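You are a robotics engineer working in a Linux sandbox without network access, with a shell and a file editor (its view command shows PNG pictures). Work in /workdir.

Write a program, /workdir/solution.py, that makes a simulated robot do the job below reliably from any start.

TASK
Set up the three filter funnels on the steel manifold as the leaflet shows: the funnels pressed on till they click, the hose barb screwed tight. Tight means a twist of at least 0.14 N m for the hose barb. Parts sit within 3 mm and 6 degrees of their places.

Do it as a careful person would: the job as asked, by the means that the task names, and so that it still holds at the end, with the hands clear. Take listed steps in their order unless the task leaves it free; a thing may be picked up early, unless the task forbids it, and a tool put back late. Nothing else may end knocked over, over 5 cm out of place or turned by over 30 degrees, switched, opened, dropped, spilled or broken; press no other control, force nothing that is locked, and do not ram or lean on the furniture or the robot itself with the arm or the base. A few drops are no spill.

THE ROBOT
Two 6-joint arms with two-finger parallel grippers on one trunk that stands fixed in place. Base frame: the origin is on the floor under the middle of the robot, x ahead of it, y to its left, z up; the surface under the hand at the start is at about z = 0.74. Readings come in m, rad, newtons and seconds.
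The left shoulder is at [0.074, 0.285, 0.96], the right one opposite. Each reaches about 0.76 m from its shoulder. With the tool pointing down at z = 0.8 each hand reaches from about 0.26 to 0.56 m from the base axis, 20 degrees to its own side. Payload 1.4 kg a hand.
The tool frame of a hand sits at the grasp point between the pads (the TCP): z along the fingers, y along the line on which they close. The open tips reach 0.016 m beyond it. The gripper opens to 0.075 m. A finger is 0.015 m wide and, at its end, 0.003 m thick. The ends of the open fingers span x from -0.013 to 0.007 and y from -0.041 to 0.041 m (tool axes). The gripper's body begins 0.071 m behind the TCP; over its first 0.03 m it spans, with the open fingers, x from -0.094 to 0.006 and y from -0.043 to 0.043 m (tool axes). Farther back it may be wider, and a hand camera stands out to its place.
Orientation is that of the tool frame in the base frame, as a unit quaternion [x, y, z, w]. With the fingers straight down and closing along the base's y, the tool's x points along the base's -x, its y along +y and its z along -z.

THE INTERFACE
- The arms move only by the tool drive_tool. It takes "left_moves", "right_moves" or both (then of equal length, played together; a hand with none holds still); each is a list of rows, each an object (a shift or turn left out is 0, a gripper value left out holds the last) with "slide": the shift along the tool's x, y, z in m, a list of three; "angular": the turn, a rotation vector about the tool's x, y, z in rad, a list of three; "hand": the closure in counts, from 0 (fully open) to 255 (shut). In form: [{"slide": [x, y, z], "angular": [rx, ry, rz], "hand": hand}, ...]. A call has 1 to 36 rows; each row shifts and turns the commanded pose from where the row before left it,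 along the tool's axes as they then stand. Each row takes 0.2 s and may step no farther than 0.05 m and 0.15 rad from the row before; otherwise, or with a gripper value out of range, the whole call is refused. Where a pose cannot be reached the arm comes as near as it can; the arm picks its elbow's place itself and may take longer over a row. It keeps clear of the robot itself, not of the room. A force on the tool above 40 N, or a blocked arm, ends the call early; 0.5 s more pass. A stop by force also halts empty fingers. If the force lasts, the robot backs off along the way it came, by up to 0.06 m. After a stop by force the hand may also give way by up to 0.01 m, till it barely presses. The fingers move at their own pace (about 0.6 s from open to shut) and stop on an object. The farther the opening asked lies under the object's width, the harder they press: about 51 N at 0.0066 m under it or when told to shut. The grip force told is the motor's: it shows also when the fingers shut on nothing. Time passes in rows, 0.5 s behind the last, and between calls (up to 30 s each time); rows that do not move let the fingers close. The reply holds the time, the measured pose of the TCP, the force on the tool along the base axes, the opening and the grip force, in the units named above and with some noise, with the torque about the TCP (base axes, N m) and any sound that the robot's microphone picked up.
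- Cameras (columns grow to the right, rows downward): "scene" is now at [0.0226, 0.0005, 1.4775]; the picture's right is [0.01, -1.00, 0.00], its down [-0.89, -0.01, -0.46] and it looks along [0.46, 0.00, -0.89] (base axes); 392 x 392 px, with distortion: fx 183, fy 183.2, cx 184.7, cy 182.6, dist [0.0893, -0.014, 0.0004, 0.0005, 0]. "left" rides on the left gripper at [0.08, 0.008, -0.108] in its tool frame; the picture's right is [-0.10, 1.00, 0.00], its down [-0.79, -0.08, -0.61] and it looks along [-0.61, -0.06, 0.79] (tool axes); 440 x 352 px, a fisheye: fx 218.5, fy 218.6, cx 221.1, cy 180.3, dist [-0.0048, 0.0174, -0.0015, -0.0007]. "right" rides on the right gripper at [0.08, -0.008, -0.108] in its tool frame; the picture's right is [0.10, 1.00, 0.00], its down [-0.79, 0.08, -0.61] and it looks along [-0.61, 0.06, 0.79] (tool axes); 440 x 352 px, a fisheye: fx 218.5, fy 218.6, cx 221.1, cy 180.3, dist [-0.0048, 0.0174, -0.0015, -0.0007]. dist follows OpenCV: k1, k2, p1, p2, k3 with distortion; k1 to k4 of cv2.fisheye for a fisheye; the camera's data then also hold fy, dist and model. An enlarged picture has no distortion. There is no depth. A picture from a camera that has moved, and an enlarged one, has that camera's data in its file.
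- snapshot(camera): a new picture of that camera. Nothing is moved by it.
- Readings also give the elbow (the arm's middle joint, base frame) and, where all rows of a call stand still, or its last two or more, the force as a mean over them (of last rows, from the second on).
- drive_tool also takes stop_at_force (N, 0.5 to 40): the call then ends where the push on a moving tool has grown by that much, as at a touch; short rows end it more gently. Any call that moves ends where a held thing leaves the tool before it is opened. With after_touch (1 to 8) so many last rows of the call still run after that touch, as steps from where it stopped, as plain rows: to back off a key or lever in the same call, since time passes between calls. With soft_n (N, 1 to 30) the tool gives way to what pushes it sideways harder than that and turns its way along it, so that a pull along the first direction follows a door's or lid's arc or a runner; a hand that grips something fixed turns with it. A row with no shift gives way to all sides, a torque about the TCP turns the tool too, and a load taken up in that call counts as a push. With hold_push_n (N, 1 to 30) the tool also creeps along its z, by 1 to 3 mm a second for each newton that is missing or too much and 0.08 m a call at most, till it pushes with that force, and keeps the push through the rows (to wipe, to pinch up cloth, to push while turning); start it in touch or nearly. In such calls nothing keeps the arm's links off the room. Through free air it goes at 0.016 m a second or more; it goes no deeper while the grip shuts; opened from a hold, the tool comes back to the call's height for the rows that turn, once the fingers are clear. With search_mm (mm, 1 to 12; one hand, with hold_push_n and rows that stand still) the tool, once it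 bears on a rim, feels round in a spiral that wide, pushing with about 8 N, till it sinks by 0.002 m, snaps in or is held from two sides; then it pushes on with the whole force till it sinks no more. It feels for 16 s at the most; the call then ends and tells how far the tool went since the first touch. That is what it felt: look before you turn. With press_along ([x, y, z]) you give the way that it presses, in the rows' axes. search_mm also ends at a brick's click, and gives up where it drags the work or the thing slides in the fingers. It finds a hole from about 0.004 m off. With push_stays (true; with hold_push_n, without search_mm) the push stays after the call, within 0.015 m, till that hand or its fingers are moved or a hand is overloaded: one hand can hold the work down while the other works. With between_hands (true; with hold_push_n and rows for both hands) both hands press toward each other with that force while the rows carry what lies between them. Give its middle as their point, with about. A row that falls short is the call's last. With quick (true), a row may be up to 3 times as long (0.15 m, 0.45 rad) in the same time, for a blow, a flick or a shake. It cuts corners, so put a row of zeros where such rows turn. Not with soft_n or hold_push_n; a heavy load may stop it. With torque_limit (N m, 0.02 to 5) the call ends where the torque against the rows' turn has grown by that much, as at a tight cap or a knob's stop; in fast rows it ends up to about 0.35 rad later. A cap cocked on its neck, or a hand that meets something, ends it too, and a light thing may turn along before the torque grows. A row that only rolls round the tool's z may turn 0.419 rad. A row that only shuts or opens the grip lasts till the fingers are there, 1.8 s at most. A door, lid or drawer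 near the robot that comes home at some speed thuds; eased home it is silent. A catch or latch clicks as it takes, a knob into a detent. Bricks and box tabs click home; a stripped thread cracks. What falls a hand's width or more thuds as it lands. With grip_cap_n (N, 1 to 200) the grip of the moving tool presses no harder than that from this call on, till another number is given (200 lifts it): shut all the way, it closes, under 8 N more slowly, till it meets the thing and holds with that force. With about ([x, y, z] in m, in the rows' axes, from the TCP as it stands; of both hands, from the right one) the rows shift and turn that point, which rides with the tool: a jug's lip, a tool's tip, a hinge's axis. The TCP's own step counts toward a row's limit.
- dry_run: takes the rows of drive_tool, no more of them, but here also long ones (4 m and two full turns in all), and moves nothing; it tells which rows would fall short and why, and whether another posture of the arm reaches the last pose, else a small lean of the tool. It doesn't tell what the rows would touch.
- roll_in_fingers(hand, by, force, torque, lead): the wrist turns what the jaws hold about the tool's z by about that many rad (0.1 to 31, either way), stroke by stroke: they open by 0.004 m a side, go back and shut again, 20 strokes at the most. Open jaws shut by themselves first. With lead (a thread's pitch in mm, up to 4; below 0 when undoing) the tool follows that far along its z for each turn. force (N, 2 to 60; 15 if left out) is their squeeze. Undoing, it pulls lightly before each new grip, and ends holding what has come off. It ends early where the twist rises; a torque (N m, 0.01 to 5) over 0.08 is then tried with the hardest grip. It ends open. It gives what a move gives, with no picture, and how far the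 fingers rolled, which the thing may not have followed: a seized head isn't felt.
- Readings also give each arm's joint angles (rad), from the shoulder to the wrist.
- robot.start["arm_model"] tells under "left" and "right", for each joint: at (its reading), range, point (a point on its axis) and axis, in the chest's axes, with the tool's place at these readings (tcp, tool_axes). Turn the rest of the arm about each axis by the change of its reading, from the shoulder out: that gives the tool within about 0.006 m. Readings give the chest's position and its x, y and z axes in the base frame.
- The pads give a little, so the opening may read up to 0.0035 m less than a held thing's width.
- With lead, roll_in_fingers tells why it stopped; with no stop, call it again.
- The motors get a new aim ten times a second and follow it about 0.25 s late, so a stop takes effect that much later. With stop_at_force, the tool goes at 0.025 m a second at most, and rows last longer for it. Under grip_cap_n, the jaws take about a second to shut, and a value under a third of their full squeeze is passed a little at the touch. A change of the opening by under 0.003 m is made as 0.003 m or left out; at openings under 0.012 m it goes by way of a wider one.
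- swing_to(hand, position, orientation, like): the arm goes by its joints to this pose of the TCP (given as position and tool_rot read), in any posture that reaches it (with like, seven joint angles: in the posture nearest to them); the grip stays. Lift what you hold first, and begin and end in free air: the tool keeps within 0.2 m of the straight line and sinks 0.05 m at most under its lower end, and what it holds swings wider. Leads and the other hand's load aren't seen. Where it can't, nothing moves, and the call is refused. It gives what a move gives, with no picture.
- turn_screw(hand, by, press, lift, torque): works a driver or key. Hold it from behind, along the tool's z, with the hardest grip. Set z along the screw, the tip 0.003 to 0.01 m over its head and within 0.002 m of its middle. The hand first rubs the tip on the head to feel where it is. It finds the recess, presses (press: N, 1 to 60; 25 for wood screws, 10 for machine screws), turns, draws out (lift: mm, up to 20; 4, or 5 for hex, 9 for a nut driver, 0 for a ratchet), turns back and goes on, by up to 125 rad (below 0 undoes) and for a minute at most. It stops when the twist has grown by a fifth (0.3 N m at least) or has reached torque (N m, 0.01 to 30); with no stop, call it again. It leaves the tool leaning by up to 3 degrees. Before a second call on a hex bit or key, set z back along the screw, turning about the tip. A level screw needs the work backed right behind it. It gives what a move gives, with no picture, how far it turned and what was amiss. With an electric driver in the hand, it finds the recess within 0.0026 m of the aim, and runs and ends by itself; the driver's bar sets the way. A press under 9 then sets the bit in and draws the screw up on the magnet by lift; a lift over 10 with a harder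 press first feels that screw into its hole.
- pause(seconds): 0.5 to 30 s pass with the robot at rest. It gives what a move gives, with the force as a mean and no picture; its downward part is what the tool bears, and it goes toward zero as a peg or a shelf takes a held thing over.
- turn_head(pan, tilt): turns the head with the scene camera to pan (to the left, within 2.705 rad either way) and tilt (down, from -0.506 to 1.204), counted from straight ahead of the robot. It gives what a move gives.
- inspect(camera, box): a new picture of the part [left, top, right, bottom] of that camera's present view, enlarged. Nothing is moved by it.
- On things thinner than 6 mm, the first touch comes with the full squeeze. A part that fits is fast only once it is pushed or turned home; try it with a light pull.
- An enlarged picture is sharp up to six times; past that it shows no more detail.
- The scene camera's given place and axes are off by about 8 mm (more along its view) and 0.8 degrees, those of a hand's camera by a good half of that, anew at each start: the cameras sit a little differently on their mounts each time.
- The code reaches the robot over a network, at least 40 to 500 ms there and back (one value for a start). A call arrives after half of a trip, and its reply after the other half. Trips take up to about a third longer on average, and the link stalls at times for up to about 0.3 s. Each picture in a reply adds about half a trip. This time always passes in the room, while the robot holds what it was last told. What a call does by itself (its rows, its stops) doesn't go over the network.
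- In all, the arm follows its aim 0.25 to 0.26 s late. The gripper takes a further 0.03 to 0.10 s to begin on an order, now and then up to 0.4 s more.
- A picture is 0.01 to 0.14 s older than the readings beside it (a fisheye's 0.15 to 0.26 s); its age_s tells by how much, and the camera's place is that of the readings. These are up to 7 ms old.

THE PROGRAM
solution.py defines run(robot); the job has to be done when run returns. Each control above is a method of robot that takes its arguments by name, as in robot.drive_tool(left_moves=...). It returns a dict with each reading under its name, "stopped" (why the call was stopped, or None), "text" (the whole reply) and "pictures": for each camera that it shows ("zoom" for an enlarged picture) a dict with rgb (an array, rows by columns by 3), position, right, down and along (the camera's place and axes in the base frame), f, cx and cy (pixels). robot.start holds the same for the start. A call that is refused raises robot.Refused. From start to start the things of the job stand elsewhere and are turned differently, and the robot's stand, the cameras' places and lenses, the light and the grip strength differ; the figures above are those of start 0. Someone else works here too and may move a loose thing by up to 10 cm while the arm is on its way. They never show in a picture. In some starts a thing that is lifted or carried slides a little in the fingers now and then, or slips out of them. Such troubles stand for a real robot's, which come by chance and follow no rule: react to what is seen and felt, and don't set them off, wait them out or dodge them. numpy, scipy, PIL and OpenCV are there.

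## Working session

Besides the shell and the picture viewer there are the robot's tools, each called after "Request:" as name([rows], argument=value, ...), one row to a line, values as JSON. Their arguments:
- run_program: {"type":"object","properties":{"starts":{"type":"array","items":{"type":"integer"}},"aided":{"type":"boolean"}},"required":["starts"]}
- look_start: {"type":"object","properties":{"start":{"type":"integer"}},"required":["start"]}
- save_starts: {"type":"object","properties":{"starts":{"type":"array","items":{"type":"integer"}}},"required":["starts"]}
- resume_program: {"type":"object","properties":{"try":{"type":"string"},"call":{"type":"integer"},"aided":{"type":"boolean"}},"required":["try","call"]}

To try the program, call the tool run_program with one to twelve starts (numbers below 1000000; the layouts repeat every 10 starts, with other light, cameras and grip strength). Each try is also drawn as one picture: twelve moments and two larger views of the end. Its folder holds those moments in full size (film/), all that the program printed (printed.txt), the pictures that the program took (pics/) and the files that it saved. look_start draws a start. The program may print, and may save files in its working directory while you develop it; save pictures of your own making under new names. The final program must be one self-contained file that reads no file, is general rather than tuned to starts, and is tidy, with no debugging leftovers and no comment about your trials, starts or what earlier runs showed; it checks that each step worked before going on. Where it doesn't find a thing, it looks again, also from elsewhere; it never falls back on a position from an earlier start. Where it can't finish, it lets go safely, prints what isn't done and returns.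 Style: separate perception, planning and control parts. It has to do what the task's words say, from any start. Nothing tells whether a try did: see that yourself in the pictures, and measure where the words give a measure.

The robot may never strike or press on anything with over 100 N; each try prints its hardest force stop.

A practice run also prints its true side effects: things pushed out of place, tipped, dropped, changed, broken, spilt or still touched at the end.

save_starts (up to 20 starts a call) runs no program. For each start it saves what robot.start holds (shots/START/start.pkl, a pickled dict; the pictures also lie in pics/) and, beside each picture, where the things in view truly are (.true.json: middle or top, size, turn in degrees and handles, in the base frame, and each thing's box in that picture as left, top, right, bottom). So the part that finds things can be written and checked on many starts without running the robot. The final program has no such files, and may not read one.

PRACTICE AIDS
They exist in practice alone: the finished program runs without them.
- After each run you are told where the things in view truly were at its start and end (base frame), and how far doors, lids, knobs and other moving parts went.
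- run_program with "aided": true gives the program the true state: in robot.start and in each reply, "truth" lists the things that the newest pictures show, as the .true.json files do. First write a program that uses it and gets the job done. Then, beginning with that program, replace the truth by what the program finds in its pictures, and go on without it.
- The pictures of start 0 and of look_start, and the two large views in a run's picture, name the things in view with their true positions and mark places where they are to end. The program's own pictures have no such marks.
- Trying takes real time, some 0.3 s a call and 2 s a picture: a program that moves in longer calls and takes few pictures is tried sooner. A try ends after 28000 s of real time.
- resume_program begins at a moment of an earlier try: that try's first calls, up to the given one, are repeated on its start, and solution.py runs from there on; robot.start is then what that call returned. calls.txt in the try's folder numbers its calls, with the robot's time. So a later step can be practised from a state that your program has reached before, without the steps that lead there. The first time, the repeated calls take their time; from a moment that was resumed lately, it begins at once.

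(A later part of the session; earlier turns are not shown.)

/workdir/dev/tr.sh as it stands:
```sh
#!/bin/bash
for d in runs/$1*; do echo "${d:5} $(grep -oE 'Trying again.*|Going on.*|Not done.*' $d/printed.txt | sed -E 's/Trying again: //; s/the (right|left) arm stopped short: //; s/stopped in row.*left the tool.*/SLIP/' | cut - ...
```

View /workdir/runs/038_start208/film.png

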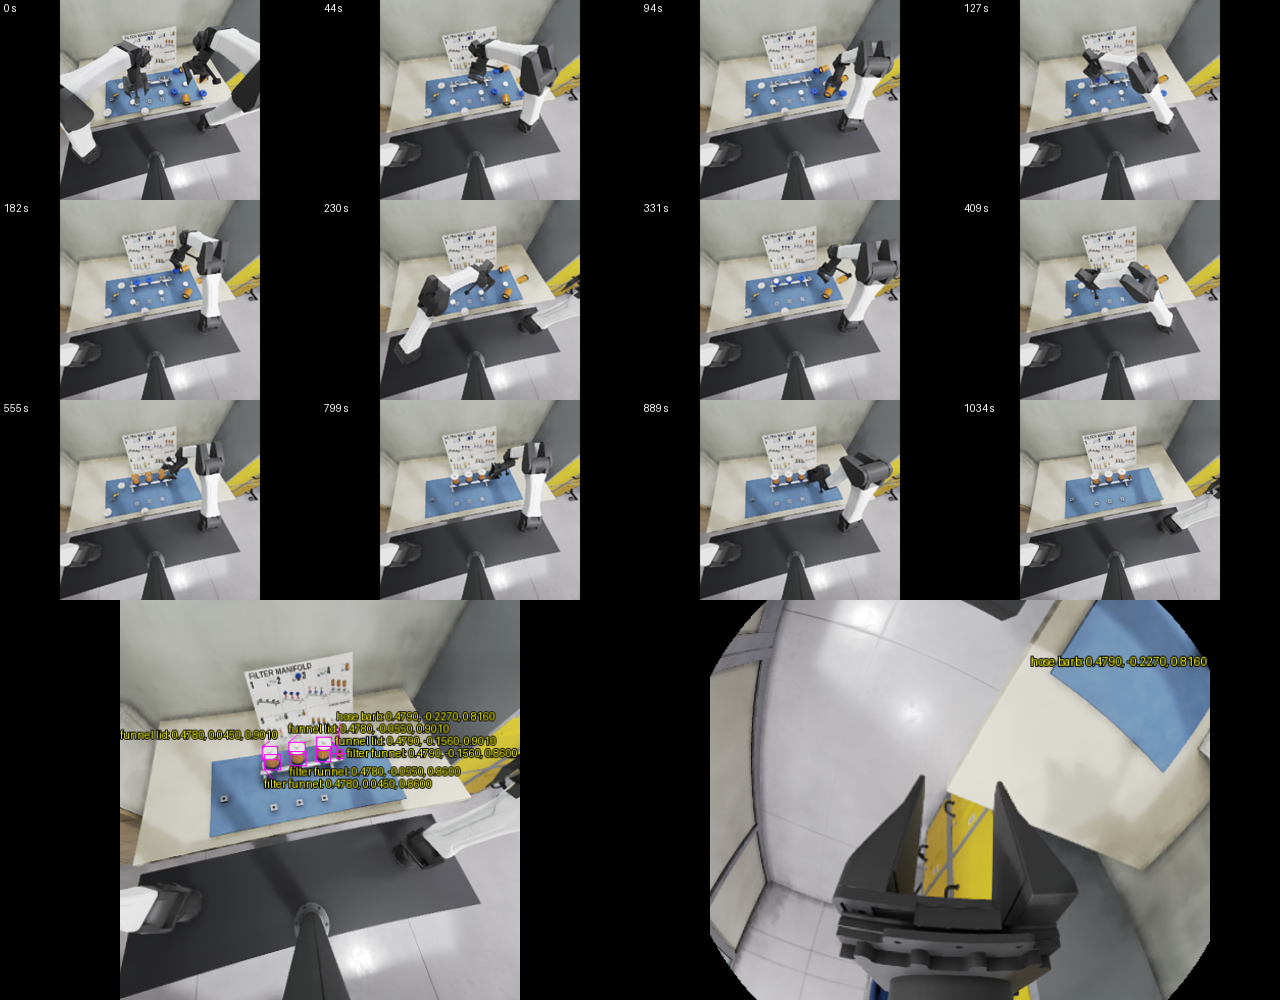

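View /workdir/runs/038_start209/film.png

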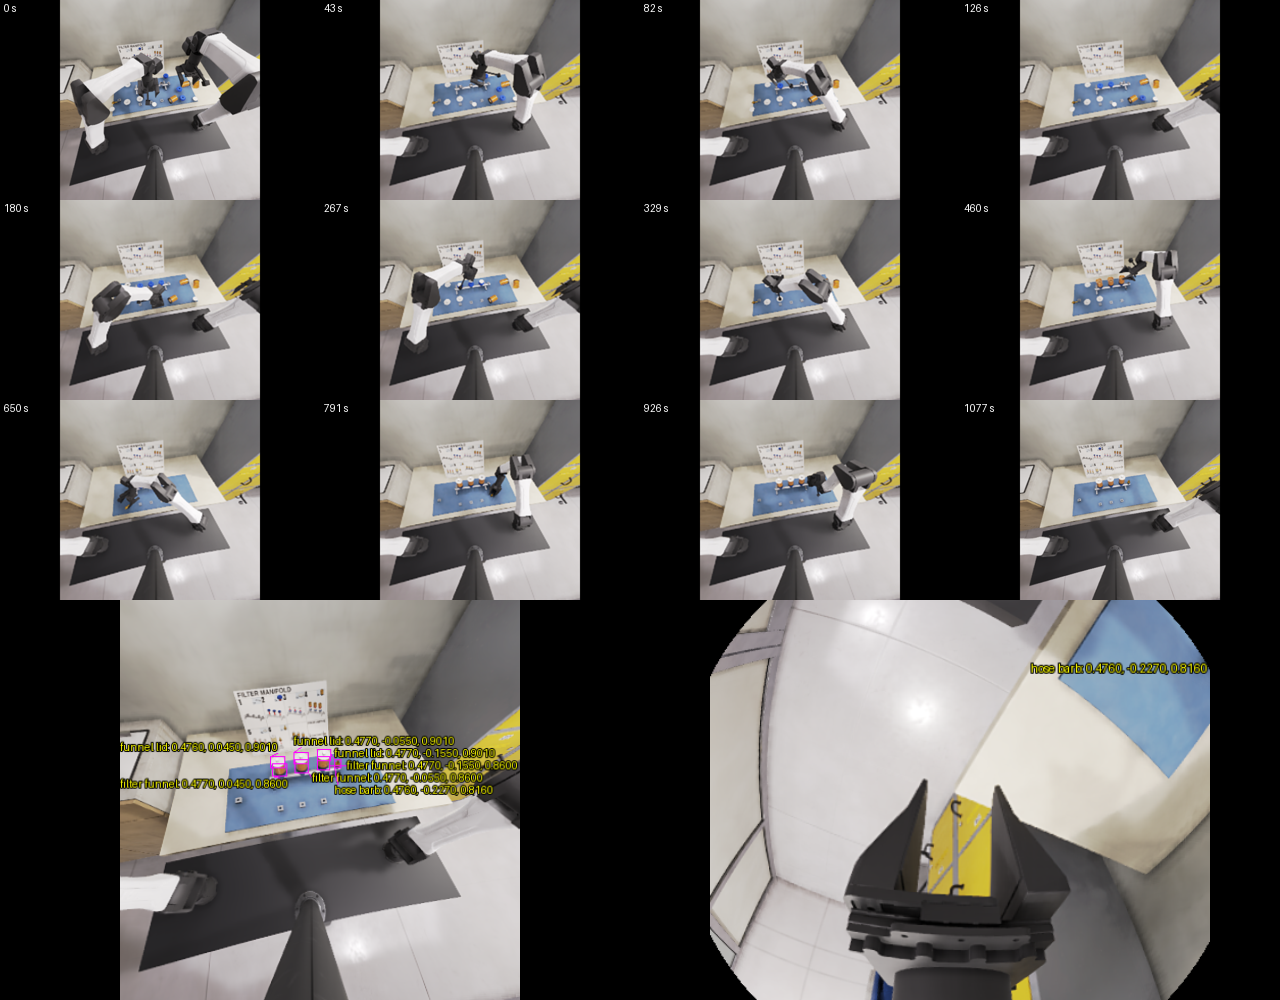

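View /workdir/runs/038_start202/film.png

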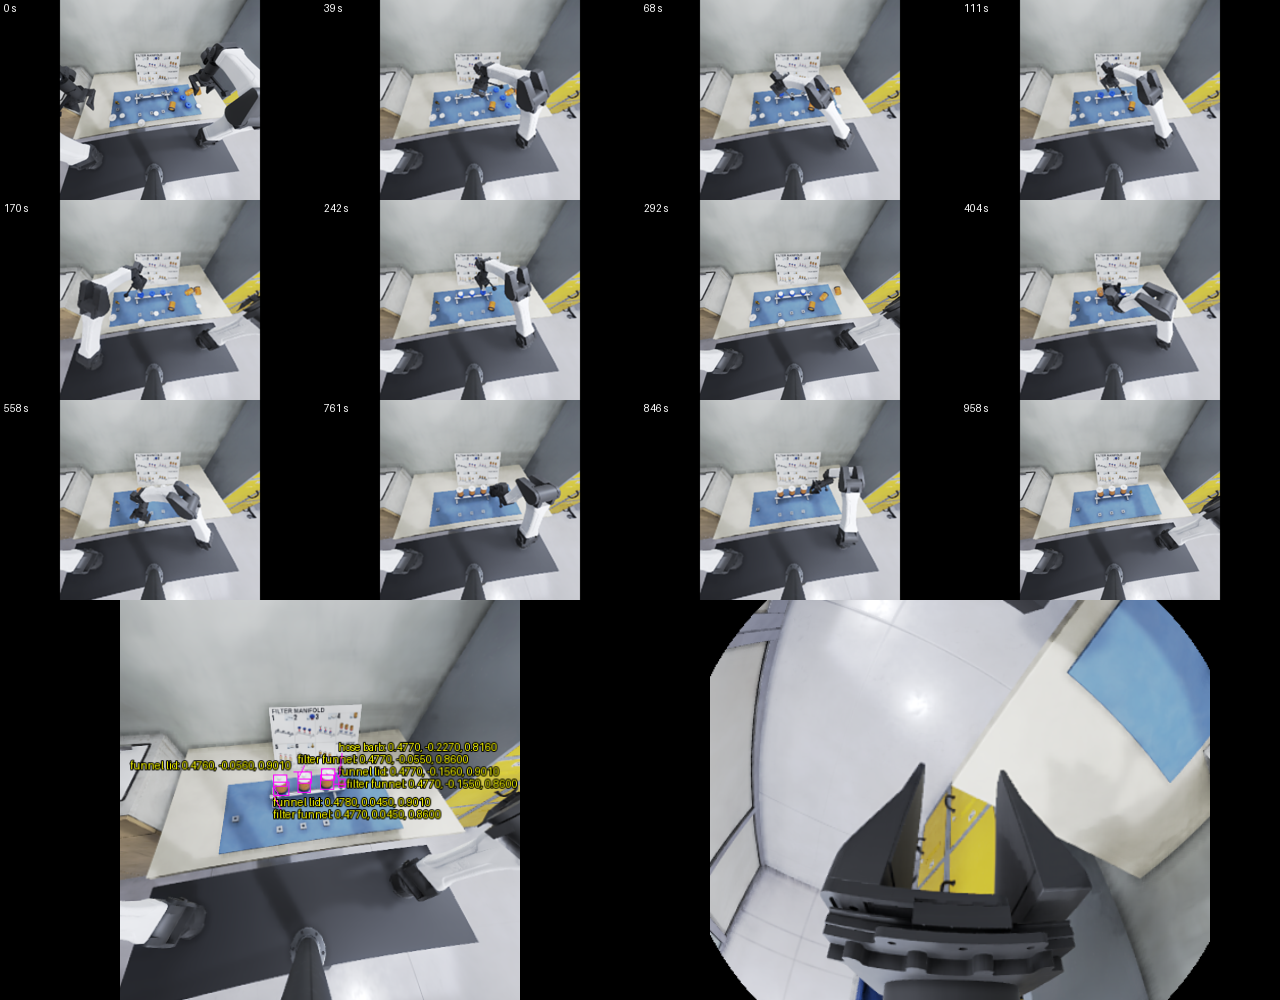

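```bash
cd /workdir && ls runs/038_start208; ls runs/038_start208/pics | wc -l; ls runs/038_start208/pics | head -12; sed -n 1,8p runs/038_start208/calls.txt | cut -c1-250; for s in 201 208 209 202; do echo == $s; grep -nE "grip_cap|scene" runs/038_start$s/calls.txt | cut -c1-90 | awk '{print}' | grep -E "grip_cap|snapshot" | head -40; done
```

```text
calls.txt
film
film.png
pics
printed.txt
solution.py
270
000_left.json
000_left.png
000_right.json
000_right.png
000_scene.json
000_scene.png
004_scene.json
004_scene.png
005_zoom.json
005_zoom.png
006_zoom.json
006_zoom.png
1 4.3 s drive_tool
2 7.1 s drive_tool
3 7.3 s snapshot
4 8.1 s inspect
5 8.5 s inspect
6 8.9 s inspect
7 9.4 s inspect
8 9.8 s inspect
== 201
== 208
== 209
== 202
```

```bash
cd /workdir && for s in 201 208 209 202; do echo == $s; ls runs/038_start$s/pics | grep png | sed 's/.png//' | tr '\n' ' ' | sed 's/_zoom/z/g; s/_left/L/g; s/_right/R/g; s/_scene/SCENE/g'; echo; done
```

```text
== 201
000L 000R 000SCENE 004SCENE 005z 006z 007z 008z 009z 010z 011z 012z 013z 014z 017L 018z 020L 023L 027R 028z 031R 033R 036R 037z 046R 047z 054R 055z 057z 064z 067R 068z 073z 074z 075SCENE 076z 079R 080z 086R 088z 090z 098z 100R 101z 107R 108z 111z 117z 121L 122z 128R 129z 137R 138z 140z 146z 148R 149z 156R 157z 162z 168z 170R 171z 177R 178z 180z 185z 188R 189z 194R 195z 198z 212R 213z 219R 220z 222z 237R 238z 244R 245z 247z 261R 262z 269R 270z 272z 277z 280L 281z 287L 288z 291z 297z 299L 300z 305L 306z 309z 315z 318L 319z 326L 327z 334R 335z 340R 341z 343z 354z 361z 369z 376z 384z 391z 399z 408z 416z 424z 431z 438z 447z 459z 471z 472z 473z 
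== 208
000L 000R 000SCENE 004SCENE 005z 006z 007z 008z 009z 010z 011z 012z 013z 014z 017L 018z 020L 023L 027R 028z 031R 033R 037R 038z 045R 046z 053SCENE 054z 055z 058R 059z 066R 067z 069z 075z 078R 079z 086R 087z 089z 095z 098R 099z 106R 107z 111z 117z 121L 122z 129L 130z 132z 138z 141R 142z 149R 150z 158R 159z 162z 168z 171R 172z 176z 177SCENE 178z 180R 181z 187R 188z 191z 196z 199R 200z 205R 206z 208z 225z 226z 227SCENE 228z 230R 231z 239R 240z 242z 256R 257z 262R 263z 266z 283L 284z 290L 291z 294z 299z 301L 302z 308L 309z 311z 316z 319R 320z 326R 327z 329z 334z 338L 339z 344L 345z 352R 353z 358R 359z 361z 370z 377z 384z 392z 399z 406z 414z 421z 428z 436z 443z 450z 458z 470z 482z 483z 484z 
== 209
000L 000R 000SCENE 004SCENE 005z 006z 007z 008z 009z 010z 011z 012z 013z 014z 017L 018z 020L 023L 027R 028z 031R 033R 036R 037z 045R 046z 048z 055z 057R 059z 066R 067z 071z 077z 080SCENE 081z 083R 084z 092R 093z 095z 101z 105L 106z 112L 113z 116z 122z 125R 126z 132R 133z 136z 141z 145L 146z 152L 153z 155z 162z 166R 167z 173R 174z 176z 191R 192z 197R 198z 201z 217R 218z 224R 225z 227z 244R 245z 250R 251z 255z 260z 262R 263z 270R 271z 273z 278z 282L 283z 289L 290z 292z 298z 301L 302z 307L 308z 315R 316z 324R 325z 329z 330SCENE 331z 334R 335z 340R 341z 346R 347z 355R 356z 358z 368z 375z 382z 390z 397z 404z 412z 419z 426z 434z 441z 448z 456z 468z 479z 480z 481z 
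== 202
000L 000R 000SCENE 004SCENE 005z 006z 007z 008z 009z 010z 011z 012z 013z 014z 017L 018z 020L 023L 027R 028z 031R 033R 036R 037z 044R 045z 049z 055z 058R 059z 066R 067z 069z 076z 078R 079z 087R 088z 090z 098z 102L 103z 109L 110z 112z 119z 123R 124z 130R 131z 133z 140z 143R 144z 150R 151z 153z 159z 161R 162z 175z 176z 177z 178SCENE 179z 181R 182z 189R 190z 192z 207R 208z 214R 215z 217z 234R 235z 240R 241z 244z 261L 262z 269L 270z 273z 280z 282L 283z 288L 289z 293z 298z 301R 303z 308R 309z 311z 316z 321L 322z 327L 328z 336R 337z 344R 345z 347z 356z 363z 371z 378z 385z 393z 400z 408z 415z 422z 430z 437z 444z 451z 463z 464z 465z 
```

```bash
cd /workdir && python3 - <<'EOF'
import cv2,glob,numpy as np
rows=[('201',['067','068','073','074','076','080']),('208',['171','172','176','177','178','181']),('209',['324','325','329','330','331','335']),('202',['161','162','175','178','179','182'])]
out=[]
for s,ids in rows:
    r=[]
    for i in ids:
        im=cv2.imread(glob.glob('runs/038_start%s/pics/%s_*.png'%(s,i))[0]); im=cv2.resize(im,(260,260))
        cv2.putText(im,s+' '+i,(3,14),0,.5,(0,0,255),1); r.append(im)
    out.append(np.hstack(r))
cv2.imwrite('tmp/a.png',np.vstack(out))
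EOF
```

```text
(no output)
```

View /workdir/tmp/a.png

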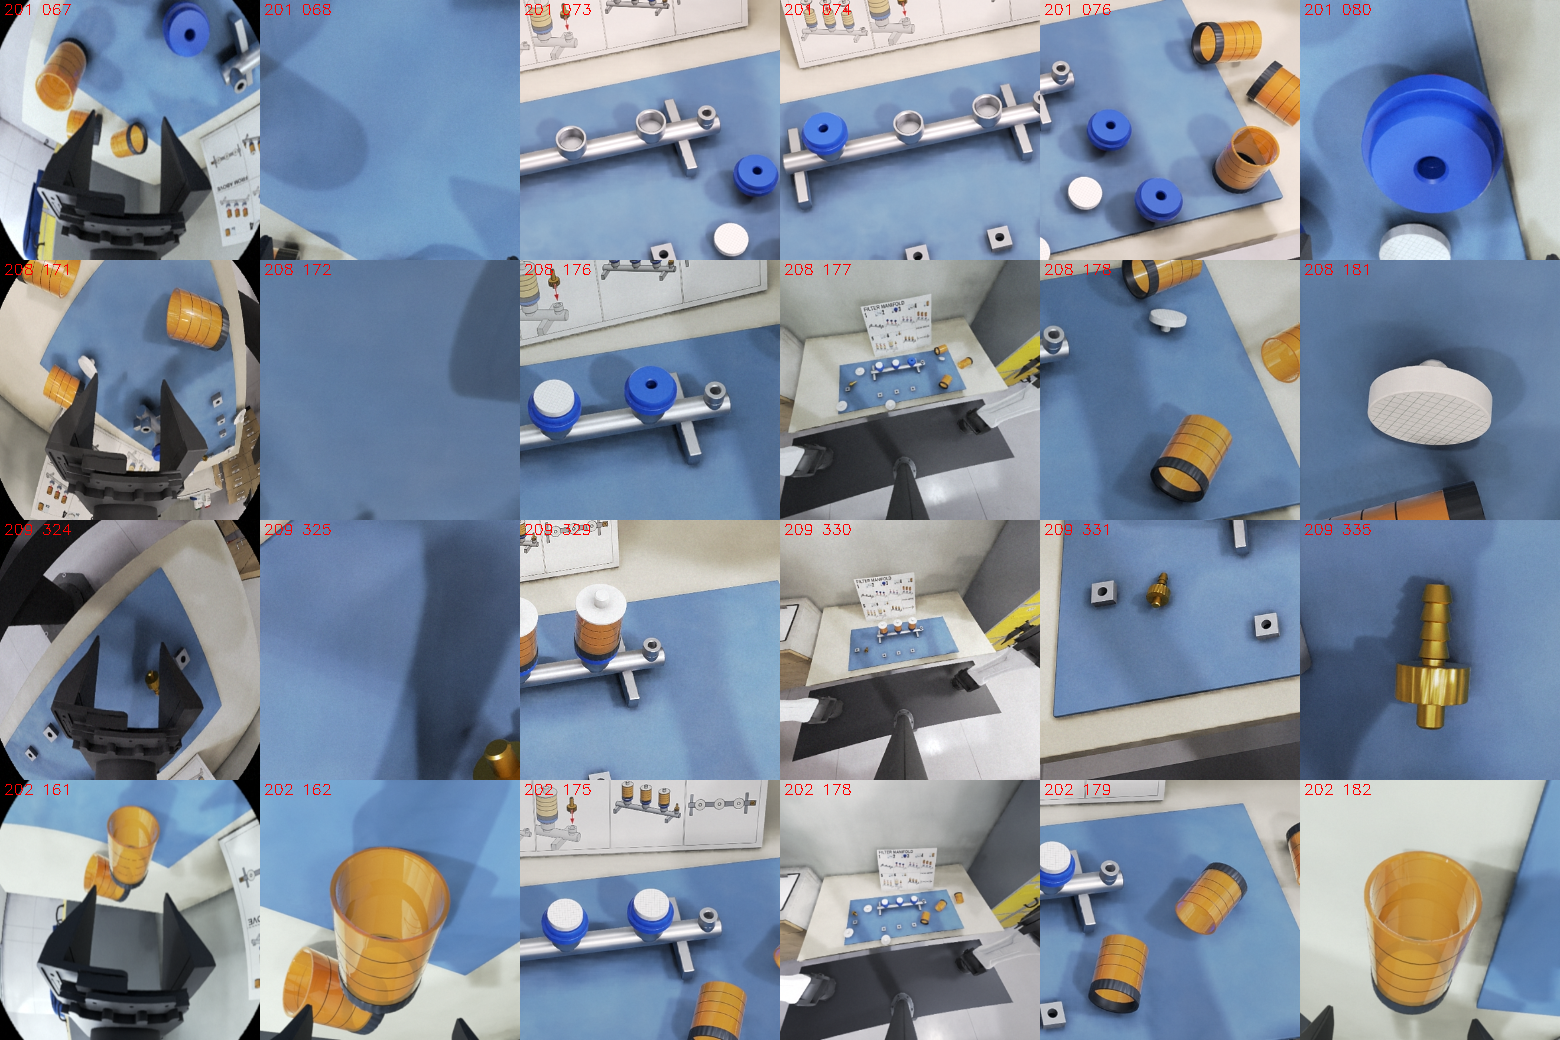

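```bash
cd /workdir && cmp solution.py runs/038_start209/solution.py && echo identical; tail -4 solution.py; dev/tr.sh 038
```

```text
identical

def run(robot):
    job = Job(robot)
    job.finish(job.do())
038_start200  1 the hose barb lies otherwise than it seemed.;
038_start201  1 the fingers didn't close on the filter base.; 1 the filter base is no longer where it was.; 1 the filter support lies otherwise than it seemed.;
038_start202  1 SLIP;
038_start203 
038_start204 
038_start205 
038_start206 
038_start207 
038_start208  1 the fingers didn't close on the filter support.; 1 the filter support is no longer where it was.;
038_start209  1 the fingers didn't close on the hose barb.; 1 the hose barb is no longer where it was.;
```

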